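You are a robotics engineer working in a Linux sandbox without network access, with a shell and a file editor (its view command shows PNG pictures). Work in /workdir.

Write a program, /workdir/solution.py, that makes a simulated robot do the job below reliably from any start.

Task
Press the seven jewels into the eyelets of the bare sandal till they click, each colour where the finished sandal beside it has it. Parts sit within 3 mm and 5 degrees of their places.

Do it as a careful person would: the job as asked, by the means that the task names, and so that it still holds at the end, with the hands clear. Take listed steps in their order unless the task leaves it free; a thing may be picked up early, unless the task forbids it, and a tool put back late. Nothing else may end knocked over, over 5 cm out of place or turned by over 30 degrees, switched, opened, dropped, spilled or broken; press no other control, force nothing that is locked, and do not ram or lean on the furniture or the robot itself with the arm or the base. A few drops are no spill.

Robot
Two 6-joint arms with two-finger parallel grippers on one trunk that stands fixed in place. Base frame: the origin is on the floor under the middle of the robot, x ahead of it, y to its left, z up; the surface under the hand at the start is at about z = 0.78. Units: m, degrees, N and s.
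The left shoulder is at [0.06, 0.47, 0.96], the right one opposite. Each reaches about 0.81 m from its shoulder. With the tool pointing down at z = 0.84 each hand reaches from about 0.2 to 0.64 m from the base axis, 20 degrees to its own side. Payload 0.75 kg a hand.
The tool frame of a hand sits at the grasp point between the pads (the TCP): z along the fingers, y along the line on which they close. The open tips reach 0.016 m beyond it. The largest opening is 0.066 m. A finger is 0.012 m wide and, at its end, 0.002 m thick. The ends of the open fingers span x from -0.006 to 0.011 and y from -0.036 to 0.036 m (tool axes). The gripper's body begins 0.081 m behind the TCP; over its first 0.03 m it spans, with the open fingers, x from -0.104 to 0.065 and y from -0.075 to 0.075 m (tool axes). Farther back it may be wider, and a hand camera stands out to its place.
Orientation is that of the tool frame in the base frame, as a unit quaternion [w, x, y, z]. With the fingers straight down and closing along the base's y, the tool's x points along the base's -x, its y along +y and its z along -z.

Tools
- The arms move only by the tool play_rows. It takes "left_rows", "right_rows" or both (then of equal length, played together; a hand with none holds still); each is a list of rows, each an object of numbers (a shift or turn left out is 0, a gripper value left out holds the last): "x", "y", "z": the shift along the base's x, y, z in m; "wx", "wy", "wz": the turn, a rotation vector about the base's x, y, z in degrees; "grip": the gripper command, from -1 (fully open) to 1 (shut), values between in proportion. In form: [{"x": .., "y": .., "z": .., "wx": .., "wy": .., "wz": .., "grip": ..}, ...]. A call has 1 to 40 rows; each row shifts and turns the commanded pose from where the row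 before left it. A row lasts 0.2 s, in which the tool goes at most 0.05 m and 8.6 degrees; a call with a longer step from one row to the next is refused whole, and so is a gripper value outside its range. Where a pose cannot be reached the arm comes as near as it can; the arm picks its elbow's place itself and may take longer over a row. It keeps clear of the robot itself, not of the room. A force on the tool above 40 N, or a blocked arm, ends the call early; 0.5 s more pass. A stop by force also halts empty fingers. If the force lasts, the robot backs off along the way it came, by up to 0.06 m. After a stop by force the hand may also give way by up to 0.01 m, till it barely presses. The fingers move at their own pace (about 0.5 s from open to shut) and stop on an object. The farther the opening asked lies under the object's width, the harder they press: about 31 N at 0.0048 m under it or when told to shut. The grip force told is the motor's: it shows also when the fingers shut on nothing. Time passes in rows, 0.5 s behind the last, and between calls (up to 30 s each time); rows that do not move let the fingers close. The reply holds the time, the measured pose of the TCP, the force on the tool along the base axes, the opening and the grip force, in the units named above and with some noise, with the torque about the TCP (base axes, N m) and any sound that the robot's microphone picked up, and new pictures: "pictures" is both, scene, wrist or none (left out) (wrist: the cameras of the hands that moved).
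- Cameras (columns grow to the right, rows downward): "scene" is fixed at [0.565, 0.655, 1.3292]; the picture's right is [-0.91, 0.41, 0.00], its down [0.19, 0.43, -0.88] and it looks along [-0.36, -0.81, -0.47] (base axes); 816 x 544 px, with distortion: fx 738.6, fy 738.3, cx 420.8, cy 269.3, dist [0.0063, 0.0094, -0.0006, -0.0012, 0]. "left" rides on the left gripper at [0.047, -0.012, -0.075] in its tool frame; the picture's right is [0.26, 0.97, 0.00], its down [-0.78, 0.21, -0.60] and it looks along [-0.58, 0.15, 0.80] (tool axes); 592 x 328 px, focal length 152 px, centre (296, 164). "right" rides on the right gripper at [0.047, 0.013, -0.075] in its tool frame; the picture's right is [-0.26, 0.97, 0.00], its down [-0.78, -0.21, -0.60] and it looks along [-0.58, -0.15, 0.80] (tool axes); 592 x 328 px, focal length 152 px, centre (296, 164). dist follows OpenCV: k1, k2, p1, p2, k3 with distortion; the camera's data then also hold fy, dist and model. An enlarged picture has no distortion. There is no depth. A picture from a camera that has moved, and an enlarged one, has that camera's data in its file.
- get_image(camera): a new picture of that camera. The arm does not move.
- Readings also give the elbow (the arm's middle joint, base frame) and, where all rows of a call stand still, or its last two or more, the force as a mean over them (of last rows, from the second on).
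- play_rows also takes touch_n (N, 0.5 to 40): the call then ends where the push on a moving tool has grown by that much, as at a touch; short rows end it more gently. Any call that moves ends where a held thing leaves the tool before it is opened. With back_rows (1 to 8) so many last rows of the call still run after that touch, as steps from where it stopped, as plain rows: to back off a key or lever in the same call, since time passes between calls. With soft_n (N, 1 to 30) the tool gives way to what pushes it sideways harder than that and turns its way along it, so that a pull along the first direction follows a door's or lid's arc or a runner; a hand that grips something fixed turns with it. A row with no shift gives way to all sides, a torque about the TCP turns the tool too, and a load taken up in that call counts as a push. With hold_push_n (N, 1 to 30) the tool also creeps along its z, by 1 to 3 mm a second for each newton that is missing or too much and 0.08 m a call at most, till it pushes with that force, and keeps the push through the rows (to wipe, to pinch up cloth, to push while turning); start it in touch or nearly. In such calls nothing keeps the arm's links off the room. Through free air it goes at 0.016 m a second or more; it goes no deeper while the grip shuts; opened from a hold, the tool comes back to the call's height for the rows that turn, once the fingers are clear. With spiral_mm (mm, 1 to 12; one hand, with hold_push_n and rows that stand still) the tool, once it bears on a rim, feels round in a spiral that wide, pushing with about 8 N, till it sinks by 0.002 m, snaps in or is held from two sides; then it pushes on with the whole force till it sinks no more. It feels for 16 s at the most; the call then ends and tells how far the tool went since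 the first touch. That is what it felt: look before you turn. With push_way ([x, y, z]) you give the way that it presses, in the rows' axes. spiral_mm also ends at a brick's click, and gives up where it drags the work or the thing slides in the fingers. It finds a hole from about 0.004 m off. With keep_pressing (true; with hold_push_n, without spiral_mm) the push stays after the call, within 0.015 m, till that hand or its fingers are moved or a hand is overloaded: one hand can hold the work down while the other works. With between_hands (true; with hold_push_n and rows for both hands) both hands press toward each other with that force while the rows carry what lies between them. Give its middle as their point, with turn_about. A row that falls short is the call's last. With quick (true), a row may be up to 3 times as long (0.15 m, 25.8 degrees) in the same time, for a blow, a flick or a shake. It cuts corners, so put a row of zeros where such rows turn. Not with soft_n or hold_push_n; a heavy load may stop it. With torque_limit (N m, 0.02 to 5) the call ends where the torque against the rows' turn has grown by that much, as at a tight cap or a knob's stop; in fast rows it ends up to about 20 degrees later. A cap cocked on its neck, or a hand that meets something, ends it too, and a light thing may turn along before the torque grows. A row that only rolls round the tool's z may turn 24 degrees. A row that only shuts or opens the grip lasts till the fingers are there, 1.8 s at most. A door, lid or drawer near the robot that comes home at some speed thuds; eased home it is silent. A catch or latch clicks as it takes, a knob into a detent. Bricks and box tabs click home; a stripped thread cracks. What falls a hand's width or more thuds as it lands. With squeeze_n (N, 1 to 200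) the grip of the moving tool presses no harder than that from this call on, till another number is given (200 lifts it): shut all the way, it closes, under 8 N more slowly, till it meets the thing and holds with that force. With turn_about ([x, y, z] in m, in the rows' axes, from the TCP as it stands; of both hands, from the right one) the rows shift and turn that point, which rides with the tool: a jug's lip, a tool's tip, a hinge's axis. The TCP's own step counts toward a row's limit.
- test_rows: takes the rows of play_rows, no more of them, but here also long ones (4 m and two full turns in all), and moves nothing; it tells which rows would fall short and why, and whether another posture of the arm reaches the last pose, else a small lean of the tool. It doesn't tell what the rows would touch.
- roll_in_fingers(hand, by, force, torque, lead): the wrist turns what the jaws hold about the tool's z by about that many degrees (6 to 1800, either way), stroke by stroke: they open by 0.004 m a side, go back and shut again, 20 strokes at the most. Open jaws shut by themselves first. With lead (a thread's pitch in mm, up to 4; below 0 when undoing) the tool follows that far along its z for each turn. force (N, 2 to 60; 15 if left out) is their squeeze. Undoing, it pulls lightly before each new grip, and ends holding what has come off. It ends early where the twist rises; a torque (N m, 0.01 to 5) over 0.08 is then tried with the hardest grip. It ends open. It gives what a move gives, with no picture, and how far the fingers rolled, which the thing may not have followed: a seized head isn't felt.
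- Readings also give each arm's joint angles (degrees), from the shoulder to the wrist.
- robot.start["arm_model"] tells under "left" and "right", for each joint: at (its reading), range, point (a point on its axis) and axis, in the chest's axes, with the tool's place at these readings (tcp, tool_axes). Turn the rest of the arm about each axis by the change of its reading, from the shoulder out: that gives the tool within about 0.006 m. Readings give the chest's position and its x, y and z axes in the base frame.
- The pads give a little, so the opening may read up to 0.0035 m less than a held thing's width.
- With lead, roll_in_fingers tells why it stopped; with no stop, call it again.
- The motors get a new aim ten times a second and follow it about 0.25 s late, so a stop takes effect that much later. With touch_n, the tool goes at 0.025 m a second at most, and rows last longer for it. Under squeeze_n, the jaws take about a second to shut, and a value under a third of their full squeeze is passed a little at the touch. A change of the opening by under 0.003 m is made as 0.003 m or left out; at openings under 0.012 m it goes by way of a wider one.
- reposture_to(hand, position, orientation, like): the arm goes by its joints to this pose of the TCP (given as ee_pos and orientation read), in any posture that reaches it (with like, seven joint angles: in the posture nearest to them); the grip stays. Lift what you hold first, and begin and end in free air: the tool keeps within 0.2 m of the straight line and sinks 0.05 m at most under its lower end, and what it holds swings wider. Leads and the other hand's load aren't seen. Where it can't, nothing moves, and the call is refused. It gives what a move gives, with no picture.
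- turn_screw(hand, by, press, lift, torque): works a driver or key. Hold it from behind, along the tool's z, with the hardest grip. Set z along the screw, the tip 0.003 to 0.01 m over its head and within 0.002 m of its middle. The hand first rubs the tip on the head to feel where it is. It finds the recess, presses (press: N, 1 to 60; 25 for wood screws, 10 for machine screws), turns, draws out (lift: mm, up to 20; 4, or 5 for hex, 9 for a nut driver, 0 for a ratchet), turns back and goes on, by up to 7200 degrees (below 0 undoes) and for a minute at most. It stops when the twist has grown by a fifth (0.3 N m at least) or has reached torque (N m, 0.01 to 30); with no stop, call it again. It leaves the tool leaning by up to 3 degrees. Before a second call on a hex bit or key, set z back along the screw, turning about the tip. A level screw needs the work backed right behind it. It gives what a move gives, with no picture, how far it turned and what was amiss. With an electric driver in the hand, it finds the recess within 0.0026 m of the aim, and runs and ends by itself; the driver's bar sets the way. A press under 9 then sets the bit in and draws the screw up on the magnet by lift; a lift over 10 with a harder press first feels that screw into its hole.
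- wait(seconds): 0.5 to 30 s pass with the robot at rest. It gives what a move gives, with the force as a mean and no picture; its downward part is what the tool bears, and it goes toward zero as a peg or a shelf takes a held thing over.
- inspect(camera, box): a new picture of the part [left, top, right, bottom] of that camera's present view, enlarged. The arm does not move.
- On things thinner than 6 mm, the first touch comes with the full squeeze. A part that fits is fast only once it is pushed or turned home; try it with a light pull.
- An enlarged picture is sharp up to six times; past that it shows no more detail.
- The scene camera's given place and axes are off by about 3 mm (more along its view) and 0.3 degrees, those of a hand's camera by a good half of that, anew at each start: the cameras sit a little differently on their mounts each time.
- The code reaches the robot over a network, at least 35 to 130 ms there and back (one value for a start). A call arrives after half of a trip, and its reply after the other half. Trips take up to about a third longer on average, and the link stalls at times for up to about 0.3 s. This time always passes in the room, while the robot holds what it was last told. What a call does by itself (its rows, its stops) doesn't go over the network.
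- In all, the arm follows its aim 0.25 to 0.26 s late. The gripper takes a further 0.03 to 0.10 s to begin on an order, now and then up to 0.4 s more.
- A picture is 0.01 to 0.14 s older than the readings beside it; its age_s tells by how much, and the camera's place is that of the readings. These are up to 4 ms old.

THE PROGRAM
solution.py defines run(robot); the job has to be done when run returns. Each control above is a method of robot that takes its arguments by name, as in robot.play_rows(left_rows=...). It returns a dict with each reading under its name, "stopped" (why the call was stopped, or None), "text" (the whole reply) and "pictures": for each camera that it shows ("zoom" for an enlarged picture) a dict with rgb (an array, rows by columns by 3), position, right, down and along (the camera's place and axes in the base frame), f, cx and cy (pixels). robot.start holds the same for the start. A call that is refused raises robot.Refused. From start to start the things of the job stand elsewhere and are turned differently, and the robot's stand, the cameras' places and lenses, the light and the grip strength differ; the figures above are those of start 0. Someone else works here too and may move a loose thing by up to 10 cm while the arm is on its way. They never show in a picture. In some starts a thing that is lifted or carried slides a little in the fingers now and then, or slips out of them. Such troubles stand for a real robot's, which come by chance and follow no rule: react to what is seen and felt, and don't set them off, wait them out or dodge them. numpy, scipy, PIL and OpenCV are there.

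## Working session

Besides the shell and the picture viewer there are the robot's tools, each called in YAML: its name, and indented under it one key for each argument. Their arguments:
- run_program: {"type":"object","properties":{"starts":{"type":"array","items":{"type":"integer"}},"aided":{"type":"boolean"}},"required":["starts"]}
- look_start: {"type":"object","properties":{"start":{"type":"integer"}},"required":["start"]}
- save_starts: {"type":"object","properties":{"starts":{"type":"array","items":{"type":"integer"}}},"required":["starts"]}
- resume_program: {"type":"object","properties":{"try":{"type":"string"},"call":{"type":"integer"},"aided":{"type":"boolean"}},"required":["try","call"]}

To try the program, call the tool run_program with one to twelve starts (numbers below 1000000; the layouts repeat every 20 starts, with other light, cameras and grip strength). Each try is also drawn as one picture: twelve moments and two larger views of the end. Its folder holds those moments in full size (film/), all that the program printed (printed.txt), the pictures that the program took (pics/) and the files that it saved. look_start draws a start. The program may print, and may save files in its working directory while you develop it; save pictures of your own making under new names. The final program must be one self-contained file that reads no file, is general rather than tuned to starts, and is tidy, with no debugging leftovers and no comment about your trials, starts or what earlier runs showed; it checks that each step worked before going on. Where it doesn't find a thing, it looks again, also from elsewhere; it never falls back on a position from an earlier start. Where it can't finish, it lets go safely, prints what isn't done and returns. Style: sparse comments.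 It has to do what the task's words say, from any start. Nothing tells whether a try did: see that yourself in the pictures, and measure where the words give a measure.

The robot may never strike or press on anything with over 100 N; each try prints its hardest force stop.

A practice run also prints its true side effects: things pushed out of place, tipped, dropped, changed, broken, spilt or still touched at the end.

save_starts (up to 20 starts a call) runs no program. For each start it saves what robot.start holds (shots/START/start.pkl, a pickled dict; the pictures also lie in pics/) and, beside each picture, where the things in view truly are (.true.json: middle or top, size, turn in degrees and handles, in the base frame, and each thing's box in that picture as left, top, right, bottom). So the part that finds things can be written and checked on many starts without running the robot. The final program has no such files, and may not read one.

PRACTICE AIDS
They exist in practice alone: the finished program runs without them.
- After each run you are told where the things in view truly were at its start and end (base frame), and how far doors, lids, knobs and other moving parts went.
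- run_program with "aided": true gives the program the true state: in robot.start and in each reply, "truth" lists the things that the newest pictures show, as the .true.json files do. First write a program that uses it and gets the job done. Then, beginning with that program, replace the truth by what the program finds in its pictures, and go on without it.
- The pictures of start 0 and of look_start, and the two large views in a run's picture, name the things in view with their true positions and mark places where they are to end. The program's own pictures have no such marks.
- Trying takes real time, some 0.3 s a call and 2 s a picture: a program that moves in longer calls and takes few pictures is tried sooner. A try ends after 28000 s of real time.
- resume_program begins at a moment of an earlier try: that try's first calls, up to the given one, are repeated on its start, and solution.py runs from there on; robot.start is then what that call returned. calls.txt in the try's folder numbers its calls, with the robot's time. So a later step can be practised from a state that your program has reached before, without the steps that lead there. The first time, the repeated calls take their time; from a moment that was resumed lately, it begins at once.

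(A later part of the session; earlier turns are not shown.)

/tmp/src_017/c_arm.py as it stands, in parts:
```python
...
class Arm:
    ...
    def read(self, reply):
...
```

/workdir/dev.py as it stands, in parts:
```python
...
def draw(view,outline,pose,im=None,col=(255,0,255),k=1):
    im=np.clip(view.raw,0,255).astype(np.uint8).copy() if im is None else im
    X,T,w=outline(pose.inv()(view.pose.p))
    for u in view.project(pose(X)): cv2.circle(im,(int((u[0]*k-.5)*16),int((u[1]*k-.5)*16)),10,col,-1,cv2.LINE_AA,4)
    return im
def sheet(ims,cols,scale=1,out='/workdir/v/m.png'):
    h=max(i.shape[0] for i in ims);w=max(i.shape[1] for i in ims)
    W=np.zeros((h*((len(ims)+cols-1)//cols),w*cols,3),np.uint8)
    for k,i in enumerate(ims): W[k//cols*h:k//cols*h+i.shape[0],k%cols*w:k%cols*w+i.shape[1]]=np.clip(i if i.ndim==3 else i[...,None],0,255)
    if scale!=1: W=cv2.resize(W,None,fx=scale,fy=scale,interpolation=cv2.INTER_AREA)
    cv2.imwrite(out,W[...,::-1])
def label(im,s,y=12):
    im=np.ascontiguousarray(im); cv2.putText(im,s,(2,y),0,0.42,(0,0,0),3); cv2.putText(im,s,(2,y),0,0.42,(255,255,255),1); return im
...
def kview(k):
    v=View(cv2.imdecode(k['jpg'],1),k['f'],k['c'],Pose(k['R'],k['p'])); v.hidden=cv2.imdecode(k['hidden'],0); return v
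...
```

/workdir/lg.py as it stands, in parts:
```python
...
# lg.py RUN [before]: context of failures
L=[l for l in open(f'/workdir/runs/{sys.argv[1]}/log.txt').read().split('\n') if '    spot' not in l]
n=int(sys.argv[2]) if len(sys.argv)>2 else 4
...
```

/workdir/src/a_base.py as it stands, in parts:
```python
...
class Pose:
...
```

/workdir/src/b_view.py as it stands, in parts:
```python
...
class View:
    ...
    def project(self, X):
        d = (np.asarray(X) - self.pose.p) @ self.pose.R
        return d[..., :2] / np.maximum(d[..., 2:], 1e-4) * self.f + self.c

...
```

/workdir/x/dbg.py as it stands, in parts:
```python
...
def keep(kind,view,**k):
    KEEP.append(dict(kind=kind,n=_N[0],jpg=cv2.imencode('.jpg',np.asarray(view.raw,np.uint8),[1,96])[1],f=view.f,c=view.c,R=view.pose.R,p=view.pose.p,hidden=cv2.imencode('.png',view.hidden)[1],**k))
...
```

run_program:
  starts: [0,1,2,4,6,8,10,11,13,17,18,7]

```text
start 0: the program ran to its end; ended at 2267 s after 1397 calls; force stops 3, the hardest at 52 N; side effects: none; picture: runs/018_start0/film.png
truly, at the start (base frame, m): red jewel middle [0.352, -0.156, 0.788], turned -116.0 degrees; white jewel middle [0.409, -0.002, 0.8], turned 77.0 degrees; white jewel middle [0.447, -0.125, 0.8], turned 158.0 degrees; green jewel middle [0.399, -0.143, 0.788], turned -50.0 degrees; green jewel middle [0.525, -0.057, 0.8], turned 44.0 degrees; blue jewel middle [0.303, -0.055, 0.787], turned -9.0 degrees; blue jewel middle [0.44, -0.043, 0.807], turned -90.0 degrees; bare sandal middle [0.378, 0.17, 0.822], turned 90.0 degrees; sandal board middle [0.44, 0.1, 0.792], turned -90.0 degrees; finished sandal middle [0.502, 0.17, 0.829], turned 90.0 degrees; middle bench drawer middle [0.456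, 0.12, 0.662], slid to 0.0 (shut 0.0, open 0.33)
truly, at the end (base frame, m): red jewel middle [0.376, -0.238, 0.788], turned -69.0 degrees; white jewel middle [0.407, 0.218, 0.853], turned -115.0 degrees; white jewel middle [0.351, 0.218, 0.853], turned -44.0 degrees; green jewel middle [0.425, -0.185, 0.788], turned 130.0 degrees; green jewel middle [0.364, 0.249, 0.851], turned -110.0 degrees; blue jewel middle [0.392, -0.265, 0.788], turned 90.0 degrees; blue jewel middle [0.364, 0.187, 0.856], turned 46.0 degrees; bare sandal middle [0.379, 0.17, 0.822], turned 90.0 degrees; finished sandal middle [0.502, 0.17, 0.829], turned 90.0 degrees; sandal board middle [0.439, 0.1, 0.792], turned -90.0 degrees; right bench drawer middle [0.456, -0.387, 0.662], slid to 0.0 (shut 0.0, open 0.33); olive duster middle [0.656, 0.234, 0.793], its own corners [[0.718, 0.296, 0.781], [0.599, 0.275, 0.782], [0.599, 0.204, 0.782], [0.72, 0.198, 0.782]], 36% lying open; school shoe middle [0.671, 0.375, 0.815], turned 4.0 degrees; middle bench drawer middle [0.456, 0.12, 0.662], slid to 0.0 (shut 0.0, open 0.33); school shoe middle [0.669, 0.485, 0.815], turned 4.0 degrees
truly, parts that move: middle bench drawer slides from 0 (shut) to 330 (open) mm: 0 at the start, 0 to 0 on the way, 0 at the end; right bench drawer slides from 0 (shut) to 330 (open) mm: 0 at the start, 0 to 0 on the way, 0 at the end; left small cupboard door turns from 0 (shut) to 112 (open) degrees: 0 at the start, 0 to 0 on the way, 0 at the end; right small cupboard door turns from 0 (shut) to 112 (open) degrees: 0 at the start, 0 to 0 on the way, 0 at the end; left bench drawer slides from 0 (shut) to 330 (open) mm: 0 at the start, 0 to 0 on the way, 0 at the end
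Not done: no jewel has clicked in at the middle, the toe right, the heel right; something is in the fingers' way.
fails 26 clicked 4 filled 4 cpu 214

start 1: the program ran to its end; ended at 1571 s after 986 calls; force stops 1, the hardest at 40 N; side effects: none; picture: runs/018_start1/film.png
truly, at the start (base frame, m): red jewel middle [0.35, -0.187, 0.807], turned -90.0 degrees; white jewel middle [0.374, -0.085, 0.8], turned -126.0 degrees; white jewel middle [0.39, -0.187, 0.807], turned -90.0 degrees; green jewel middle [0.31, -0.187, 0.807], turned -90.0 degrees; green jewel middle [0.456, -0.088, 0.8], turned -71.0 degrees; blue jewel middle [0.28, -0.085, 0.8], turned 173.0 degrees; blue jewel middle [0.39, -0.143, 0.807], turned -90.0 degrees; bare sandal middle [0.328, 0.07, 0.822], turned 90.0 degrees; sandal board middle [0.39, 0.0, 0.792], turned -90.0 degrees; finished sandal middle [0.452, 0.07, 0.829], turned 90.0 degrees; olive duster middle [0.606, 0.134, 0.793], its own corners [[0.668, 0.196, 0.781], [0.549, 0.175, 0.782], [0.549, 0.104, 0.782], [0.67, 0.098, 0.782]], 36% lying open; school shoe middle [0.621, 0.275, 0.815], turned 4.0 degrees; tie of the olive duster middle [0.705, 0.13, 0.782]
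truly, at the end (base frame, m): red jewel middle [0.33, 0.116, 0.853], turned -80.0 degrees; white jewel middle [0.358, 0.116, 0.853], turned -39.0 degrees; white jewel middle [0.302, 0.116, 0.853], turned 38.0 degrees; green jewel middle [0.345, 0.147, 0.851], turned -50.0 degrees; green jewel middle [0.315, 0.147, 0.851], turned -142.0 degrees; blue jewel middle [0.345, 0.085, 0.856], turned -118.0 degrees; blue jewel middle [0.315, 0.085, 0.856], turned -26.0 degrees; bare sandal middle [0.33, 0.068, 0.822], turned 90.0 degrees; finished sandal middle [0.452, 0.069, 0.829], turned 90.0 degrees; school shoe middle [0.621, 0.275, 0.815], turned 4.0 degrees; school shoe middle [0.619, 0.385, 0.815], turned 4.0 degrees; sandal board middle [0.39, -0.001, 0.792], turned -90.0 degrees; olive duster middle [0.606, 0.134, 0.793], its own corners [[0.668, 0.196, 0.781], [0.549, 0.175, 0.782], [0.549, 0.104, 0.782], [0.67, 0.098, 0.782]], 36% lying open; flat sandal middle [0.624, 0.537, 0.807], turned -12.0 degrees
truly, parts that move: right bench drawer slides from 0 (shut) to 330 (open) mm: 0 at the start, 0 to 0 on the way, 0 at the end; left small cupboard door turns from 0 (shut) to 112 (open) degrees: 0 at the start, 0 to 0 on the way, 0 at the end; right small cupboard door turns from 0 (shut) to 112 (open) degrees: 0 at the start, 0 to 0 on the way, 0 at the end
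All seven jewels have clicked in and match the sample.
fails 28 clicked 7 filled 7 cpu 118

start 2: the program ran to its end; ended at 1366 s after 861 calls; force stops 0; side effects: none; picture: runs/018_start2/film.png
truly, at the start (base frame, m): red jewel middle [0.45, -0.087, 0.807], turned -90.0 degrees; white jewel middle [0.376, -0.041, 0.8], turned -60.0 degrees; white jewel middle [0.539, -0.188, 0.788], turned -31.0 degrees; green jewel middle [0.434, -0.158, 0.788], turned 87.0 degrees; green jewel middle [0.587, -0.082, 0.8], turned 138.0 degrees; blue jewel middle [0.437, 0.013, 0.8], turned 141.0 degrees; blue jewel middle [0.535, 0.0, 0.8], turned 50.0 degrees; bare sandal middle [0.428, 0.17, 0.822], turned 90.0 degrees; sandal board middle [0.49, 0.1, 0.792], turned -90.0 degrees; finished sandal middle [0.552, 0.17, 0.829], turned 90.0 degrees; right bench drawer middle [0.506, -0.387, 0.662], slid to 0.0 (shut 0.0, open 0.33); middle bench drawer middle [0.506, 0.12, 0.662], slid to 0.0 (shut 0.0, open 0.33)
truly, at the end (base frame, m): red jewel middle [0.474, -0.182, 0.788], turned -55.0 degrees; white jewel middle [0.403, 0.216, 0.853], turned -80.0 degrees; white jewel middle [0.459, 0.215, 0.853], turned 119.0 degrees; green jewel middle [0.468, -0.275, 0.788], turned 85.0 degrees; green jewel middle [0.416, 0.247, 0.851], turned 43.0 degrees; blue jewel middle [0.416, 0.185, 0.856], turned -24.0 degrees; blue jewel middle [0.446, 0.184, 0.856], turned -167.0 degrees; bare sandal middle [0.43, 0.168, 0.822], turned 89.0 degrees; finished sandal middle [0.552, 0.169, 0.829], turned 90.0 degrees; sandal board middle [0.489, 0.099, 0.792], turned -90.0 degrees; right bench drawer middle [0.506, -0.387, 0.662], slid to 0.0 (shut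 0.0, open 0.33); middle bench drawer middle [0.506, 0.12, 0.662], slid to 0.0 (shut 0.0, open 0.33); olive duster middle [0.706, 0.234, 0.793], its own corners [[0.768, 0.296, 0.781], [0.649, 0.275, 0.782], [0.649, 0.205, 0.782], [0.77, 0.199, 0.782]], 36% lying open; school shoe middle [0.721, 0.375, 0.815], turned 4.0 degrees
truly, parts that move: right bench drawer slides from 0 (shut) to 330 (open) mm: 0 at the start, 0 to 0 on the way, 0 at the end; middle bench drawer slides from 0 (shut) to 330 (open) mm: 0 at the start, 0 to 0 on the way, 0 at the end; left small cupboard door turns from 0 (shut) to 112 (open) degrees: 0 at the start, 0 to 0 on the way, 0 at the end; right small cupboard door turns from 0 (shut) to 112 (open) degrees: 0 at the start, 0 to 0 on the way, 0 at the end; left bench drawer slides from 0 (shut) to 330 (open) mm: 0 at the start, 0 to 0 on the way, 0 at the end
Not done: no jewel has clicked in at the middle, the toe right; the jewel is not where it was.
fails 12 clicked 5 filled 5 cpu 103

start 4: the program ran to its end; ended at 1713 s after 1136 calls; force stops 4, the hardest at 45 N; side effects: none; picture: runs/018_start4/film.png
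truly, at the start (base frame, m): red jewel middle [0.415, -0.157, 0.788], turned -40.0 degrees; white jewel middle [0.358, 0.008, 0.8], turned 75.0 degrees; white jewel middle [0.455, -0.126, 0.802], turned -86.0 degrees; green jewel middle [0.366, -0.141, 0.788], turned 2.0 degrees; green jewel middle [0.502, 0.0, 0.8], turned 73.0 degrees; blue jewel middle [0.4, -0.043, 0.807], turned -90.0 degrees; blue jewel middle [0.404, 0.003, 0.8], turned 67.0 degrees; bare sandal middle [0.378, 0.17, 0.822], turned 90.0 degrees; sandal board middle [0.44, 0.1, 0.792], turned -90.0 degrees; finished sandal middle [0.502, 0.17, 0.829], turned 90.0 degrees; middle bench drawer middle [0.456, 0.12, 0.662], slid to 0.0 (shut 0.0, open 0.33); olive duster middle [0.656, 0.234, 0.793], its own corners [[0.718, 0.296, 0.781], [0.599, 0.275, 0.782], [0.599, 0.205, 0.782], [0.72, 0.199, 0.782]], 36% lying open; right bench drawer middle [0.456, -0.387, 0.662], slid to 0.0 (shut 0.0, open 0.33)
truly, at the end (base frame, m): red jewel middle [0.38, 0.216, 0.853], turned -56.0 degrees; white jewel middle [0.408, 0.217, 0.853], turned -157.0 degrees; white jewel middle [0.352, 0.216, 0.853], turned 173.0 degrees; green jewel middle [0.394, 0.248, 0.851], turned -149.0 degrees; green jewel middle [0.364, 0.247, 0.851], turned -49.0 degrees; blue jewel middle [0.396, 0.186, 0.856], turned -105.0 degrees; blue jewel middle [0.366, 0.185, 0.856], turned -106.0 degrees; bare sandal middle [0.382, 0.168, 0.822], turned 92.0 degrees; finished sandal middle [0.502, 0.17, 0.829], turned 90.0 degrees; sandal board middle [0.44, 0.1, 0.792], turned -90.0 degrees; right bench drawer middle [0.456, -0.387, 0.662], slid to 0.0 (shut 0.0, open 0.33); olive duster middle [0.656, 0.234, 0.793], its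 own corners [[0.718, 0.296, 0.781], [0.599, 0.275, 0.782], [0.599, 0.205, 0.782], [0.72, 0.199, 0.782]], 36% lying open; school shoe middle [0.671, 0.375, 0.815], turned 4.0 degrees; middle bench drawer middle [0.456, 0.12, 0.662], slid to 0.0 (shut 0.0, open 0.33); school shoe middle [0.669, 0.485, 0.815], turned 4.0 degrees
truly, parts that move: middle bench drawer slides from 0 (shut) to 330 (open) mm: 0 at the start, 0 to 0 on the way, 0 at the end; right bench drawer slides from 0 (shut) to 330 (open) mm: 0 at the start, 0 to 0 on the way, 0 at the end; right small cupboard door turns from 0 (shut) to 112 (open) degrees: 0 at the start, 0 to 0 on the way, 0 at the end; left small cupboard door turns from 0 (shut) to 112 (open) degrees: 0 at the start, 0 to 0 on the way, 0 at the end; left bench drawer slides from 0 (shut) to 330 (open) mm: 0 at the start, 0 to 0 on the way, 0 at the end
All seven jewels have clicked in and match the sample.
fails 21 clicked 7 filled 7 cpu 148

start 6: the program ran to its end; ended at 1679 s after 1130 calls; force stops 2, the hardest at 46 N; side effects: js jewel2 on the floor; picture: runs/018_start6/film.png
truly, at the start (base frame, m): red jewel middle [0.4, -0.137, 0.807], turned -90.0 degrees; white jewel middle [0.325, -0.081, 0.8], turned 88.0 degrees; white jewel middle [0.453, -0.211, 0.788], turned 177.0 degrees; green jewel middle [0.389, -0.195, 0.79], turned -114.0 degrees; green jewel middle [0.518, -0.165, 0.802], turned 109.0 degrees; blue jewel middle [0.416, -0.043, 0.8], turned 1.0 degrees; blue jewel middle [0.45, -0.041, 0.8], turned 163.0 degrees; bare sandal middle [0.378, 0.12, 0.822], turned 90.0 degrees; sandal board middle [0.44, 0.05, 0.792], turned -90.0 degrees; finished sandal middle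 [0.502, 0.12, 0.829], turned 90.0 degrees; middle bench drawer middle [0.456, 0.07, 0.662], slid to 0.0 (shut 0.0, open 0.33); right bench drawer middle [0.456, -0.437, 0.662], slid to 0.0 (shut 0.0, open 0.33)
truly, at the end (base frame, m): red jewel middle [0.369, -0.007, 0.8], turned -100.0 degrees; white jewel middle [0.402, 0.335, 0.787], turned -179.0 degrees; green jewel middle [0.356, 0.204, 0.853], turned 19.0 degrees; green jewel middle [0.385, 0.206, 0.851], turned 96.0 degrees; blue jewel middle [0.39, 0.144, 0.857], turned -71.0 degrees; blue jewel middle [0.36, 0.143, 0.857], turned -82.0 degrees; bare sandal middle [0.375, 0.127, 0.822], turned 94.0 degrees; finished sandal middle [0.503, 0.12, 0.829], turned 90.0 degrees; right bench drawer middle [0.456, -0.437, 0.662], slid to 0.0 (shut 0.0, open 0.33); sandal board middle [0.441, 0.05, 0.792], turned -90.0 degrees; school shoe middle [0.671, 0.325, 0.815], turned 4.0 degrees; school shoe middle [0.669, 0.435, 0.815], turned 4.0 degrees; olive duster middle [0.656, 0.184, 0.793], its own corners [[0.718, 0.246, 0.781], [0.599, 0.225, 0.782], [0.599, 0.155, 0.782], [0.72, 0.149, 0.782]], 36% lying open; left bench drawer middle [0.456, 0.577, 0.662], slid to 0.0 (shut 0.0, open 0.33); middle bench drawer middle [0.456, 0.07, 0.662], slid to 0.0 (shut 0.0, open 0.33)
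truly, parts that move: middle bench drawer slides from 0 (shut) to 330 (open) mm: 0 at the start, 0 to 0 on the way, 0 at the end; right bench drawer slides from 0 (shut) to 330 (open) mm: 0 at the start, 0 to 0 on the way, 0 at the end; left bench drawer slides from 0 (shut) to 330 (open) mm: 0 at the start, 0 to 0 on the way, 0 at the end; left small cupboard door turns from 0 (shut) to 112 (open) degrees: 0 at the start, 0 to 0 on the way, 0 at the end; right small cupboard door turns from 0 (shut) to 112 (open) degrees: 0 at the start, 0 to 0 on the way, 0 at the end
Not done: no jewel has clicked in at the middle; the jewel is not where it was.
fails 33 clicked 6 filled 6 cpu 253

start 8: the program ran to its end; ended at 479 s after 341 calls; force stops 0; side effects: none; picture: runs/018_start8/film.png
truly, at the start (base frame, m): red jewel middle [0.355, -0.292, 0.788], turned 177.0 degrees; white jewel middle [0.332, -0.146, 0.802], turned 111.0 degrees; white jewel middle [0.395, -0.296, 0.788], turned 80.0 degrees; green jewel middle [0.325, -0.297, 0.788], turned 51.0 degrees; green jewel middle [0.427, -0.275, 0.8], turned 117.0 degrees; blue jewel middle [0.361, -0.133, 0.8], turned -2.0 degrees; blue jewel middle [0.409, -0.155, 0.8], turned 36.0 degrees; bare sandal middle [0.328, 0.02, 0.822], turned 90.0 degrees; sandal board middle [0.39, -0.05, 0.792], turned -90.0 degrees; finished sandal middle [0.452, 0.02, 0.829], turned 90.0 degrees; middle bench drawer middle [0.406, -0.03, 0.662], slid to 0.0 (shut 0.0, open 0.33); olive duster middle [0.606, 0.084, 0.793], its own corners [[0.668, 0.146, 0.781], [0.549, 0.125, 0.782], [0.549, 0.054, 0.782], [0.67, 0.048, 0.782]], 36% lying open; right small cupboard door middle [0.774, -0.469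, 1.002], turned to 0.0 degrees (shut 0.0, open 112.0)
truly, at the end (base frame, m): red jewel middle [0.355, -0.292, 0.788], turned 177.0 degrees; white jewel middle [0.332, -0.146, 0.802], turned 111.0 degrees; white jewel middle [0.395, -0.296, 0.788], turned 80.0 degrees; green jewel middle [0.313, 0.098, 0.851], turned -104.0 degrees; green jewel middle [0.427, -0.275, 0.8], turned 117.0 degrees; blue jewel middle [0.36, -0.37, 0.79], turned -21.0 degrees; blue jewel middle [0.409, -0.155, 0.8], turned 36.0 degrees; sandal board middle [0.39, -0.05, 0.792], turned -90.0 degrees; bare sandal middle [0.328, 0.019, 0.822], turned 90.0 degrees; school shoe middle [0.619, 0.335, 0.815], turned 4.0 degrees; finished sandal middle [0.452, 0.02, 0.829], turned 90.0 degrees; left bench drawer middle [0.406, 0.477, 0.662], slid to 0.0 (shut 0.0, open 0.33); school shoe middle [0.621, 0.225, 0.815], turned 4.0 degrees; flat sandal middle [0.624, 0.487, 0.807], turned -12.0 degrees; olive duster middle [0.606, 0.084, 0.793], its own corners [[0.668, 0.146, 0.781], [0.549, 0.125, 0.782], [0.549, 0.054, 0.782], [0.67, 0.048, 0.782]], 36% lying open; middle bench drawer middle [0.406, -0.03, 0.662], slid to 0.0 (shut 0.0, open 0.33)
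truly, parts that move: middle bench drawer slides from 0 (shut) to 330 (open) mm: 0 at the start, 0 to 0 on the way, 0 at the end; right small cupboard door turns from 0 (shut) to 112 (open) degrees: 0 at the start, 0 to 0 on the way, 0 at the end; left bench drawer slides from 0 (shut) to 330 (open) mm: 0 at the start, 0 to 0 on the way, 0 at the end; left small cupboard door turns from 0 (shut) to 112 (open) degrees: 0 at the start, 0 to 0 on the way, 0 at the end
Not done: no jewel has clicked in at the middle, the middle right, the middle left, the toe right, the heel right, the heel left; the jewel is not where it was.
fails 21 clicked 1 filled 1 cpu 36

start 10: the program ran to its end; ended at 1771 s after 1119 calls; force stops 4, the hardest at 50 N; side effects: none; picture: runs/018_start10/film.png
truly, at the start (base frame, m): red jewel middle [0.418, -0.215, 0.788], turned 48.0 degrees; white jewel middle [0.366, -0.062, 0.802], turned 109.0 degrees; white jewel middle [0.457, -0.167, 0.8], turned 103.0 degrees; green jewel middle [0.36, -0.137, 0.807], turned -90.0 degrees; green jewel middle [0.579, -0.093, 0.79], turned -69.0 degrees; blue jewel middle [0.425, -0.063, 0.8], turned 92.0 degrees; blue jewel middle [0.461, -0.059, 0.8], turned 86.0 degrees; bare sandal middle [0.378, 0.12, 0.822], turned 90.0 degrees; sandal board middle [0.44, 0.05, 0.792], turned -90.0 degrees; finished sandal middle [0.502, 0.12, 0.829], turned 90.0 degrees; middle bench drawer middle [0.456, 0.07, 0.662], slid to 0.0 (shut 0.0, open 0.33)
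truly, at the end (base frame, m): red jewel middle [0.374, 0.167, 0.853], turned 168.0 degrees; white jewel middle [0.346, 0.168, 0.853], turned -49.0 degrees; white jewel middle [0.402, 0.166, 0.853], turned -106.0 degrees; green jewel middle [0.36, 0.199, 0.851], turned -102.0 degrees; green jewel middle [0.39, 0.198, 0.851], turned -169.0 degrees; blue jewel middle [0.358, 0.137, 0.856], turned -82.0 degrees; blue jewel middle [0.388, 0.136, 0.856], turned -82.0 degrees; bare sandal middle [0.372, 0.119, 0.822], turned 88.0 degrees; finished sandal middle [0.495, 0.115, 0.829], turned 88.0 degrees; right bench drawer middle [0.456, -0.437, 0.662], slid to 0.0 (shut 0.0, open 0.33); sandal board middle [0.43, 0.048, 0.792], turned -92.0 degrees; school shoe middle [0.671, 0.325, 0.815], turned 4.0 degrees; school shoe middle [0.669, 0.435, 0.815], turned 4.0 degrees; olive duster middle [0.656, 0.184, 0.793], its own corners [[0.718, 0.246, 0.781], [0.599, 0.225, 0.782], [0.599, 0.155, 0.782], [0.72, 0.149, 0.782]], 36% lying open; left bench drawer middle [0.456, 0.577, 0.662], slid to 0.0 (shut 0.0, open 0.33); middle bench drawer middle [0.456, 0.07, 0.662], slid to 0.0 (shut 0.0, open 0.33)
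truly, parts that move: middle bench drawer slides from 0 (shut) to 330 (open) mm: 0 at the start, 0 to 0 on the way, 0 at the end; left bench drawer slides from 0 (shut) to 330 (open) mm: 0 at the start, 0 to 0 on the way, 0 at the end; right bench drawer slides from 0 (shut) to 330 (open) mm: 0 at the start, 0 to 0 on the way, 0 at the end; left small cupboard door turns from 0 (shut) to 112 (open) degrees: 0 at the start, 0 to 0 on the way, 0 at the end; right small cupboard door turns from 0 (shut) to 112 (open) degrees: 0 at the start, 0 to 0 on the way, 0 at the end
All seven jewels have clicked in and match the sample.
fails 19 clicked 7 filled 7 cpu 144

start 11: the program ran to its end; ended at 1898 s after 1237 calls; force stops 0; side effects: none; picture: runs/018_start11/film.png
truly, at the start (base frame, m): red jewel middle [0.373, -0.121, 0.788], turned -42.0 degrees; white jewel middle [0.322, 0.013, 0.802], turned 168.0 degrees; white jewel middle [0.42, -0.181, 0.788], turned 91.0 degrees; green jewel middle [0.339, -0.102, 0.788], turned 143.0 degrees; green jewel middle [0.56, -0.097, 0.788], turned -47.0 degrees; blue jewel middle [0.4, 0.007, 0.807], turned -90.0 degrees; blue jewel middle [0.452, 0.039, 0.8], turned 142.0 degrees; bare sandal middle [0.378, 0.22, 0.822], turned 90.0 degrees; sandal board middle [0.44, 0.15, 0.792], turned -90.0 degrees; finished sandal middle [0.502, 0.22, 0.829], turned 90.0 degrees; middle bench drawer middle [0.456, 0.17, 0.662], slid to 0.0 (shut 0.0, open 0.33); olive duster middle [0.656, 0.284, 0.793], its own corners [[0.718, 0.346, 0.781], [0.599, 0.325, 0.782], [0.599, 0.254, 0.782], [0.72, 0.248, 0.782]], 36% lying open; right bench drawer middle [0.456, -0.337, 0.662], slid to 0.0 (shut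 0.0, open 0.33)
truly, at the end (base frame, m): red jewel middle [0.377, 0.256, 0.853], turned 43.0 degrees; white jewel middle [0.405, 0.255, 0.853], turned -105.0 degrees; white jewel middle [0.349, 0.257, 0.853], turned -169.0 degrees; green jewel middle [0.363, 0.288, 0.851], turned 131.0 degrees; green jewel middle [0.393, 0.286, 0.851], turned 132.0 degrees; blue jewel middle [0.415, -0.228, 0.788], turned -66.0 degrees; blue jewel middle [0.36, 0.226, 0.856], turned -49.0 degrees; bare sandal middle [0.375, 0.208, 0.822], turned 88.0 degrees; finished sandal middle [0.497, 0.207, 0.829], turned 89.0 degrees; sandal board middle [0.434, 0.139, 0.792], turned -91.0 degrees; right bench drawer middle [0.456, -0.337, 0.662], slid to 0.0 (shut 0.0, open 0.33); olive duster middle [0.656, 0.284, 0.793], its own corners [[0.718, 0.346, 0.781], [0.599, 0.325, 0.782], [0.599, 0.254, 0.782], [0.72, 0.248, 0.782]], 36% lying open; middle bench drawer middle [0.456, 0.17, 0.662], slid to 0.0 (shut 0.0, open 0.33); school shoe middle [0.671, 0.425, 0.815], turned 4.0 degrees; school shoe middle [0.669, 0.535, 0.815], turned 4.0 degrees
truly, parts that move: middle bench drawer slides from 0 (shut) to 330 (open) mm: 0 at the start, 0 to 0 on the way, 0 at the end; right bench drawer slides from 0 (shut) to 330 (open) mm: 0 at the start, 0 to 0 on the way, 0 at the end; left small cupboard door turns from 0 (shut) to 112 (open) degrees: 0 at the start, 0 to 0 on the way, 0 at the end; right small cupboard door turns from 0 (shut) to 112 (open) degrees: 0 at the start, 0 to 0 on the way, 0 at the end
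Not done: no jewel has clicked in at the heel right; the jewel is not where it was.
fails 39 clicked 6 filled 6 cpu 146

start 13: the program ran to its end; ended at 2041 s after 1278 calls; force stops 6, the hardest at 45 N; side effects: none; picture: runs/018_start13/film.png
truly, at the start (base frame, m): red jewel middle [0.329, -0.269, 0.788], turned -95.0 degrees; white jewel middle [0.322, -0.108, 0.8], turned -9.0 degrees; white jewel middle [0.383, -0.242, 0.788], turned -173.0 degrees; green jewel middle [0.318, -0.247, 0.788], turned -85.0 degrees; green jewel middle [0.503, -0.172, 0.8], turned 153.0 degrees; blue jewel middle [0.377, -0.107, 0.802], turned 81.0 degrees; blue jewel middle [0.39, -0.187, 0.807], turned -169.0 degrees; bare sandal middle [0.328, 0.07, 0.822], turned 90.0 degrees; sandal board middle [0.39, 0.0, 0.792], turned -90.0 degrees; finished sandal middle [0.452, 0.07, 0.829], turned 90.0 degrees; middle bench drawer middle [0.406, 0.02, 0.662], slid to 0.0 (shut 0.0, open 0.33); olive duster middle [0.606, 0.134, 0.793], its own corners [[0.668, 0.196, 0.781], [0.549, 0.175, 0.782], [0.549, 0.105, 0.782], [0.67, 0.099, 0.782]], 36% lying open; right small cupboard door middle [0.774, -0.419, 1.002], turned to 0.0 degrees (shut 0.0, open 112.0)
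truly, at the end (base frame, m): red jewel middle [0.316, 0.107, 0.853], turned 171.0 degrees; white jewel middle [0.288, 0.107, 0.853], turned -98.0 degrees; white jewel middle [0.344, 0.107, 0.853], turned 163.0 degrees; green jewel middle [0.33, 0.138, 0.851], turned -168.0 degrees; green jewel middle [0.3, 0.138, 0.851], turned -102.0 degrees; blue jewel middle [0.301, 0.076, 0.856], turned 161.0 degrees; blue jewel middle [0.331, 0.076, 0.856], turned -79.0 degrees; bare sandal middle [0.316, 0.059, 0.822], turned 90.0 degrees; finished sandal middle [0.454, 0.066, 0.829], turned 90.0 degrees; school shoe middle [0.621, 0.275, 0.815], turned 4.0 degrees; school shoe middle [0.619, 0.385, 0.815], turned 4.0 degrees; sandal board middle [0.39, -0.001, 0.792], turned -90.0 degrees; olive duster middle [0.606, 0.134, 0.793], its own corners [[0.668, 0.196, 0.781], [0.549, 0.175, 0.782], [0.549, 0.105, 0.782], [0.67, 0.099, 0.782]], 36% lying open; left bench drawer middle [0.406, 0.527, 0.662], slid to 0.0 (shut 0.0, open 0.33); flat sandal middle [0.624, 0.537, 0.807], turned -12.0 degrees; right small cupboard door middle [0.774, -0.419, 1.002], turned to 0.0 degrees (shut 0.0, open 112.0)
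truly, parts that move: middle bench drawer slides from 0 (shut) to 330 (open) mm: 0 at the start, 0 to 0 on the way, 0 at the end; right small cupboard door turns from 0 (shut) to 112 (open) degrees: 0 at the start, 0 to 0 on the way, 0 at the end; left bench drawer slides from 0 (shut) to 330 (open) mm: 0 at the start, 0 to 0 on the way, 0 at the end; left small cupboard door turns from 0 (shut) to 112 (open) degrees: 0 at the start, 0 to 0 on the way, 0 at the end
All seven jewels have clicked in and match the sample.
fails 36 clicked 7 filled 7 cpu 194

start 17: the program ran to its end; ended at 796 s after 513 calls; force stops 0; side effects: js jewel6 is still touched; picture: runs/018_start17/film.png
truly, at the start (base frame, m): red jewel middle [0.4, -0.143, 0.788], turned -10.0 degrees; white jewel middle [0.381, -0.118, 0.8], turned 169.0 degrees; white jewel middle [0.439, -0.146, 0.788], turned -43.0 degrees; green jewel middle [0.328, -0.145, 0.788], turned -144.0 degrees; green jewel middle [0.478, -0.153, 0.788], turned 0.0 degrees; blue jewel middle [0.364, -0.009, 0.8], turned -114.0 degrees; blue jewel middle [0.484, -0.008, 0.8], turned 64.0 degrees; bare sandal middle [0.378, 0.17, 0.822], turned 90.0 degrees; sandal board middle [0.44, 0.1, 0.792], turned -90.0 degrees; finished sandal middle [0.502, 0.17, 0.829], turned 90.0 degrees; middle bench drawer middle [0.456, 0.12, 0.662], slid to 0.0 (shut 0.0, open 0.33); olive duster middle [0.656, 0.234, 0.793], its own corners [[0.718, 0.296, 0.781], [0.599, 0.275, 0.782], [0.599, 0.205, 0.782], [0.72, 0.199, 0.782]], 36% lying open
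truly, at the end (base frame, m): red jewel middle [0.4, -0.143, 0.788], turned -10.0 degrees; white jewel middle [0.407, 0.214, 0.853], turned -100.0 degrees; white jewel middle [0.351, 0.215, 0.853], turned -44.0 degrees; green jewel middle [0.328, -0.145, 0.788], turned -144.0 degrees; green jewel middle [0.478, -0.153, 0.788], turned 0.0 degrees; blue jewel middle [0.364, 0.184, 0.856], turned -65.0 degrees; blue jewel middle [0.321, -0.334, 0.973], turned 110.0 degrees; bare sandal middle [0.379, 0.167, 0.822], turned 89.0 degrees; finished sandal middle [0.502, 0.17, 0.829], turned 90.0 degrees; sandal board middle [0.44, 0.1, 0.792], turned -90.0 degrees; right bench drawer middle [0.456, -0.387, 0.662], slid to 0.0 (shut 0.0, open 0.33); olive duster middle [0.656, 0.234, 0.793], its own corners [[0.718, 0.296, 0.781], [0.599, 0.275, 0.782], [0.599, 0.205, 0.782], [0.72, 0.199, 0.782]], 36% lying open; school shoe middle [0.671, 0.375, 0.815], turned 4.0 degrees; middle bench drawer middle [0.456, 0.12, 0.662], slid to 0.0 (shut 0.0, open 0.33); school shoe middle [0.669, 0.485, 0.815], turned 4.0 degrees
truly, parts that move: middle bench drawer slides from 0 (shut) to 330 (open) mm: 0 at the start, 0 to 0 on the way, 0 at the end; right bench drawer slides from 0 (shut) to 330 (open) mm: 0 at the start, 0 to 0 on the way, 0 at the end; left small cupboard door turns from 0 (shut) to 112 (open) degrees: 0 at the start, 0 to 0 on the way, 0 at the end; right small cupboard door turns from 0 (shut) to 112 (open) degrees: 0 at the start, 0 to 0 on the way, 0 at the end
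Not done: no jewel has clicked in at the middle, the toe right, the toe left, the heel right; the jewel is not where it was.
fails 21 clicked 3 filled 3 cpu 62

start 18: the program ran to its end; ended at 1042 s after 658 calls; force stops 0; side effects: none; picture: runs/018_start18/film.png
truly, at the start (base frame, m): red jewel middle [0.424, -0.069, 0.8], turned 18.0 degrees; white jewel middle [0.329, 0.015, 0.8], turned -146.0 degrees; white jewel middle [0.465, -0.1, 0.788], turned 7.0 degrees; green jewel middle [0.326, -0.118, 0.788], turned -164.0 degrees; green jewel middle [0.529, 0.05, 0.8], turned 4.0 degrees; blue jewel middle [0.362, 0.045, 0.8], turned 11.0 degrees; blue jewel middle [0.44, 0.007, 0.807], turned -90.0 degrees; bare sandal middle [0.378, 0.22, 0.822], turned 90.0 degrees; sandal board middle [0.44, 0.15, 0.792], turned -90.0 degrees; finished sandal middle [0.502, 0.22, 0.829], turned 90.0 degrees; right bench drawer middle [0.456, -0.337, 0.662], slid to 0.0 (shut 0.0, open 0.33)
truly, at the end (base frame, m): red jewel middle [0.379, 0.268, 0.853], turned -135.0 degrees; white jewel middle [0.407, 0.268, 0.853], turned -47.0 degrees; white jewel middle [0.351, 0.268, 0.853], turned -104.0 degrees; green jewel middle [0.394, 0.299, 0.851], turned 56.0 degrees; green jewel middle [0.364, 0.299, 0.851], turned -98.0 degrees; blue jewel middle [0.394, 0.237, 0.856], turned -134.0 degrees; blue jewel middle [0.364, 0.237, 0.856], turned -132.0 degrees; bare sandal middle [0.379, 0.22, 0.822], turned 90.0 degrees; finished sandal middle [0.503, 0.22, 0.829], turned 90.0 degrees; sandal board middle [0.441, 0.15, 0.792], turned -90.0 degrees; right bench drawer middle [0.456, -0.337, 0.662], slid to 0.0 (shut 0.0, open 0.33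); middle bench drawer middle [0.456, 0.17, 0.662], slid to 0.0 (shut 0.0, open 0.33); olive duster middle [0.656, 0.284, 0.793], its own corners [[0.718, 0.346, 0.781], [0.599, 0.325, 0.782], [0.599, 0.255, 0.782], [0.72, 0.249, 0.782]], 36% lying open; school shoe middle [0.671, 0.425, 0.815], turned 4.0 degrees; school shoe middle [0.669, 0.535, 0.815], turned 4.0 degrees
truly, parts that move: right bench drawer slides from 0 (shut) to 330 (open) mm: 0 at the start, 0 to 0 on the way, 0 at the end; middle bench drawer slides from 0 (shut) to 330 (open) mm: 0 at the start, 0 to 0 on the way, 0 at the end; left small cupboard door turns from 0 (shut) to 112 (open) degrees: 0 at the start, 0 to 0 on the way, 0 at the end; right small cupboard door turns from 0 (shut) to 112 (open) degrees: 0 at the start, 0 to 0 on the way, 0 at the end
All seven jewels have clicked in and match the sample.
fails 5 clicked 7 filled 7 cpu 73

start 7: the program ran to its end; ended at 1035 s after 698 calls; force stops 0; side effects: none; picture: runs/018_start7/film.png
truly, at the start (base frame, m): red jewel middle [0.333, -0.075, 0.8], turned 139.0 degrees; white jewel middle [0.285, 0.042, 0.8], turned 98.0 degrees; white jewel middle [0.376, -0.067, 0.8], turned 94.0 degrees; green jewel middle [0.281, -0.07, 0.8], turned 150.0 degrees; green jewel middle [0.452, -0.096, 0.788], turned -83.0 degrees; blue jewel middle [0.358, 0.071, 0.8], turned -38.0 degrees; blue jewel middle [0.4, 0.059, 0.8], turned 41.0 degrees; bare sandal middle [0.328, 0.22, 0.822], turned 90.0 degrees; sandal board middle [0.39, 0.15, 0.792], turned -90.0 degrees; finished sandal middle [0.452, 0.22, 0.829], turned 90.0 degrees; olive duster middle [0.606, 0.284, 0.793], its own corners [[0.668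, 0.346, 0.781], [0.549, 0.325, 0.782], [0.549, 0.254, 0.782], [0.67, 0.248, 0.782]], 36% lying open
truly, at the end (base frame, m): red jewel middle [0.33, 0.267, 0.853], turned -46.0 degrees; white jewel middle [0.302, 0.267, 0.853], turned -80.0 degrees; white jewel middle [0.358, 0.267, 0.853], turned -83.0 degrees; green jewel middle [0.315, 0.298, 0.851], turned -103.0 degrees; green jewel middle [0.345, 0.298, 0.851], turned -103.0 degrees; blue jewel middle [0.345, 0.236, 0.856], turned -149.0 degrees; blue jewel middle [0.315, 0.236, 0.856], turned -135.0 degrees; bare sandal middle [0.33, 0.219, 0.822], turned 90.0 degrees; finished sandal middle [0.452, 0.22, 0.829], turned 90.0 degrees; sandal board middle [0.39, 0.15, 0.792], turned -90.0 degrees; olive duster middle [0.606, 0.284, 0.793], its own corners [[0.668, 0.346, 0.781], [0.549, 0.325, 0.782], [0.549, 0.254, 0.782], [0.67, 0.248, 0.782]], 36% lying open; school shoe middle [0.621, 0.425, 0.815], turned 4.0 degrees; school shoe middle [0.619, 0.535, 0.815], turned 4.0 degrees; tie of the olive duster middle [0.705, 0.28, 0.782]
truly, parts that move: left small cupboard door turns from 0 (shut) to 112 (open) degrees: 0 at the start, 0 to 0 on the way, 0 at the end; right small cupboard door turns from 0 (shut) to 112 (open) degrees: 0 at the start, 0 to 0 on the way, 0 at the end
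All seven jewels have clicked in and match the sample.
fails 6 clicked 7 filled 7 cpu 62
```

```bash
cd /workdir && cat > sm.py <<'E'
import sys,glob,re,collections
tot=collections.Counter(); steps=collections.Counter()
for d in sorted(glob.glob(f'/workdir/runs/{sys.argv[1]}_*'),key=lambda d:int(d.split('start')[1])):
    cur='';take='';s=d.split('start')[1]
    for l in open(d+'/log.txt'):
        m=re.match(r'\s*\d+\s+[\d.]+ ([A-Z_]{3,})',l)
        if m and m[1] not in('FAILED','BACK_OFF','SEEK_STRAP'): cur=m[1]; take=''; steps[cur]+=1
        if ' take ' in l: w=l.split(); take=w[3][0]+':'+w[4]+('' if cur!='PICK' else ('<70' if abs(int(w[5]))<70 else '>125' if abs(int(w[5]))>125 else '')); steps[cur+' '+take]+=1
        if 'FAILED' in l: tot[(cur+' '+take,re.sub(r'\(.*','',l.split('FAILED')[1].strip())[:40],s)]+=1
K=collections.defaultdict(list)
for (a,b,s),n in tot.items(): K[(a,b)].append(f'{s}x{n}' if n>1 else s)
for k in sorted(K): print(k[0],'|',k[1],'|',' '.join(K[k]))
print(dict(steps))
E
python3 sm.py 018
```

```text
HAND_OVER  | the jewel is not where it was | 1x13 4 6x6 8x18 11x20 13x10 17x18
HAND_OVER l:cup | the jewel lies otherwise than it seemed | 0 1x3
PICK  | the jewel is not where it was | 0 1x8 4x3 6x6 10x2 11x5 13
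PICK  | the jewel is out of reach | 6x2
PICK l:cup | the jewel is not where it was | 6
PICK l:cup | the left arm was stopped  | 6x2
PICK l:cup>125 | something is in the fingers' way | 6
PICK l:cup>125 | the jewel lies otherwise than it seemed | 6
PICK r:cup | something is in the fingers' way | 0 6x3 11 13x2
PICK r:cup | the jewel is not where it was | 0 2 7 10 13x2
PICK r:cup | the right arm was stopped  | 0x3 13
PICK r:cup<70 | something is in the fingers' way | 4
PICK r:cup<70 | the jewel is not where it was | 6
PICK r:cup<70 | the jewel lies otherwise than it seemed | 1 6 13x2
PICK r:cup>125 | something is in the fingers' way | 11x2
PICK r:cup>125 | the jewel is not where it was | 4
PICK r:pin | something is in the fingers' way | 0x17 2x10 4x7 6x3 7x5 8x2 10x5 11x8 13x9 17x3 18x5
PICK r:pin | the fingers did not close on the jewel | 0 2 6 8 10
PICK r:pin | the jewel is not where it was | 0 10 13
PICK r:pin | the jewel lies otherwise than it seemed | 4 13
PICK r:pin | the right arm was stopped  | 4 10x4 13x5
PICK r:pin>125 | something is in the fingers' way | 4
PICK r:pin>125 | the fingers do not get round the jewel | 4 10
PICK r:pin>125 | the jewel is not where it was | 10 11
PICK r:pin>125 | the jewel lies otherwise than it seemed | 1x2 4 6 10x3 13x2
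PICK r:pin>125 | the right arm was stopped  | 1 4x3
SET_JEWEL  | the pin missed the eyelet | 6x3 11x2
SET_JEWEL  | the sandal is not where it was | 6
{'STUDY_SANDALS': 12, 'FETCH': 325, 'PICK': 325, 'PICK r:pin': 150, 'HAND_OVER': 157, 'HAND_OVER l:cup': 71, 'SET_JEWEL': 73, 'PICK r:cup': 85, 'LAY': 87, 'PICK r:cup<70': 20, 'FINISH': 12, 'PICK r:pin>125': 32, 'PICK r:cup>125': 5, 'REVIEW': 8, 'PRESS_WITH_TIPS': 2, 'PICK l:cup': 3, 'PICK l:cup>125': 2}
```

```bash
cd /workdir && cat > ctx.py <<'E'
import sys,re
# ctx.py RUN PATTERN [nth] [lines before] : log context
L=[l for l in open(f'/workdir/runs/{sys.argv[1]}/log.txt').read().split('\n') if '    spot' not in l]
I=[i for i,l in enumerate(L) if re.search(sys.argv[2],l)]
nb=int(sys.argv[4]) if len(sys.argv)>4 else 8; na=int(sys.argv[5]) if len(sys.argv)>5 else 0
for n in (sys.argv[3].split(',') if len(sys.argv)>3 else ['0']):
    if int(n)>=len(I): continue
    i=I[int(n)]; print('--',sys.argv[1])
    for l in L[max(0,i-nb):i+1+na]: print(re.sub(r'\s+',' ',re.sub(r" tone .*|, 'push_way[^}]*| fit\d\.\d\d|jewel (?=s)",'',l[:4]+l[11:]))[:150])
E
python3 ctx.py 018_start7 "fingers' way" 0,1,2 9; python3 ctx.py 018_start18 "fingers' way" 0,1 9; python3 ctx.py 018_start0 "fingers' way" 0,-1 9
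```

```text
-- 018_start7
 364 n142 board s0.37 [400.1 141. 773.9] [-3.85 0.31 -1.38]
 364 plan cost 9 tight 0 walls []
 365 take right pin 102 open 15 tilt 12 want [17.7 0. 12.3] q [41. 38. 88. 1. 66. 2.]
 368 n143 s0.67 at [ 367.7 -192.2 782.9] tilt 84 local [22.7 4.5 47.9] [1. 0.01 0.09]
 370 n144 s0.71 at [ 368.5 -192.3 781.2] tilt 88 local [19.4 -1. 31. ] [ 0.96 -0.02 0.27]
 372 n145 s0.70 at [ 368.9 -190.9 782.6] tilt 85 local [17.9 1.5 19.6] [0.99 0.03 0.15]
 372 misfit 3.30
 374 n146 s0.66 at [ 368.5 -191.2 782.4] tilt 87 local [18.3 0.8 21.2] [ 0.97 -0.06 0.24]
 374 misfit 3.90
 374 FAILED something is in the fingers' way
-- 018_start7
 421 PICK right
 424 n164 s0.85 at [ 380.7 -159.1 779.7] tilt 89 local [ 14. 6.6 129.8] [ 0.79 -0.62 -0.02]
 425 n165 board s0.48 [401.1 142.5 777.6] [-2.93 -0.31 -1.78]
 425 plan cost 11 tight 0 walls [(27, 8)]
 426 take right pin 102 open 15 tilt 13 want [17.7 0. 12.4] q [43. 45. 75. 1. 73. 5.]
 429 n166 s0.76 at [ 378.9 -156.4 782.7] tilt 88 local [23. 5. 47.4] [ 0.98 -0. 0.2 ]
 431 n167 s0.71 at [ 379.6 -155.5 784.2] tilt 89 local [17.4 -0.4 28.8] [ 0.97 -0. 0.23]
 433 n168 s0.68 at [ 379.6 -154.3 785. ] tilt 90 local [17.4 1.3 16.4] [0.98 0. 0.21]
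 433 misfit 1.94
 433 FAILED something is in the fingers' way
-- 018_start7
 438 PICK right
 441 n171 s0.86 at [ 380.3 -158.5 780.8] tilt 89 local [ 12.7 5.9 126.4] [ 0.79 -0.61 -0.02]
 442 n172 board s0.48 [400.2 143.1 778.1] [-2.83 -0.06 -1.63]
 442 plan cost 61 tight 0 walls [(27, 8)]
 443 take right pin 102 open 15 tilt 13 want [17.7 0. 12.4] q [43. 45. 75. 1. 74. 5.]
 446 n173 s0.78 at [ 378.8 -156.6 782.8] tilt 88 local [22.2 4.6 48. ] [ 0.98 -0.01 0.2 ]
 448 n174 s0.72 at [ 379.5 -155.4 784.6] tilt 89 local [18.5 0.6 28.7] [0.97 0.01 0.22]
 450 n175 s0.68 at [ 379.6 -154.4 785.4] tilt 90 local [16.7 1.2 16. ] [0.98 0.01 0.21]
 450 misfit 1.81
 450 FAILED something is in the fingers' way
-- 018_start18
 17 PICK right
 20 n7 s0.84 at [424.6 -77.8 795.5] tilt 92 local [ 19.6 3.4 108.4] [-0.97 0.23 0.03]
 21 n8 board s0.86 [430.7 141.5 787.4] [-1.14 1.55 1.98]
 21 plan cost 10 tight 2 walls [(12, 3)]
 22 take right pin 102 open 15 tilt 10 want [17.7 0. 12.3] q [ 51. 39. 82. -8. 51. -138.]
 25 n9 s0.77 at [428.7 -74.8 795.3] tilt 90 local [28.9 -2.6 51.4] [0.98 0.01 0.18]
 27 n10 s0.72 at [429. -74. 792.7] tilt 88 local [19.9 -0.4 30.9] [ 0.99 -0.02 0.17]
 29 n11 s0.73 at [429.6 -71.2 797.3] tilt 89 local [17.9 -1.7 13.9] [0.97 0.02 0.23]
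 29 misfit 1.02
 29 FAILED something is in the fingers' way
-- 018_start18
 34 PICK right
 37 n14 s0.82 at [ 325. -126.1 778.2] tilt 90 local [ 23.5 4.4 131.9] [ 0.3 0.95 -0.01]
 38 n15 board s0.85 [428.1 143. 781. ] [-2.33 1.73 1.95]
 38 plan cost 10 tight 0 walls []
 39 take right pin 102 open 15 tilt 12 want [17.7 0. 12.3] q [ 45. 28. 108. 17. 40. 104.]
 42 n16 s0.73 at [ 323. -119.8 782.8] tilt 89 local [30.4 1. 49.5] [0.98 0. 0.2 ]
 44 n17 s0.65 at [ 324.1 -119.9 781.8] tilt 90 local [20.3 0.6 28.6] [ 0.97 -0.01 0.23]
 46 n18 s0.66 at [ 324.8 -120. 782.3] tilt 90 local [19.8 0.8 17.7] [0.98 0.01 0.2 ]
 46 misfit 2.23
 46 FAILED something is in the fingers' way
-- 018_start0
 32 PICK right
 35 n13 s0.81 at [ 382.6 -240.9 773.1] tilt 86 local [ 17. -8.9 135.9] [-0.93 0.37 -0.08]
 36 n14 board s0.25 [431.9 105.7 798.7] [ 0.44 -0.4 0.43]
 36 plan cost 17 tight 0 walls []
 37 take right pin 95 open 15 tilt 9 want [18.8 0. 11.1] q [ 37. 21. 122. -5. 28. -160.]
 40 n15 s0.72 at [ 379.9 -239.1 785.2] tilt 89 local [27. -2.4 38. ] [0.99 0.01 0.14]
 42 n16 s0.58 at [ 378.8 -239.4 782.9] tilt 86 local [18.8 1.6 30.1] [1. 0.02 0.02]
 44 n17 s0.66 at [ 379.2 -239.4 783. ] tilt 85 local [19.4 0.7 17.3] [1. 0.01 0.09]
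 44 misfit 2.83
 44 FAILED something is in the fingers' way
-- 018_start0
1282 PICK right
1285 n463 s0.76 at [ 481. -237.1 769.8] tilt 85 local [ 9.6 -10.6 137.5] [-1. -0.02 -0.09]
1286 n464 board s0.21 [435.9 104.4 799.7] [ 0.87 -0.28 0.38]
1286 plan cost 69 tight 0 walls []
1287 take right pin 95 open 15 tilt 10 want [18.7 0. 11.3] q [ 33. 33. 100. -9. 39. -139.]
1290 n465 s0.68 at [ 477. -234.7 783.9] tilt 87 local [24. -2.8 37.1] [ 0.99 -0.01 0.12]
1292 n466 s0.67 at [ 476.5 -235.3 783.4] tilt 86 local [21.5 3.3 27.9] [ 1. -0. 0.06]
1294 n467 s0.66 at [ 476.5 -235.3 784.8] tilt 87 local [19.7 0.8 15.5] [1. 0.02 0.1 ]
1294 misfit 1.88
1294 FAILED something is in the fingers' way
```

```bash
cd /workdir/runs && python3 - <<'E'
exec(open('/workdir/dev.py').read())
ims=[]
for run,ns in (('018_start7',(145,168)),('018_start18',(11,18)),('018_start0',(17,467))):
    K={k['n']:k for k in pickle.load(open(f'/workdir/runs/{run}/keep.pkl','rb'))}
    for n in ns:
        k=K[n]; v=kview(k); p=Pose(k['JR'],k['Jp']); im=draw(v,jewel_outline,p); u=v.project(p.p).astype(int)
        x=np.clip(u[0]-150,0,292); ims.append(label(im[:,x:x+300],f'{run} {n}'))
sheet(ims,3,1.3)
E
```

```text
(no output)
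```

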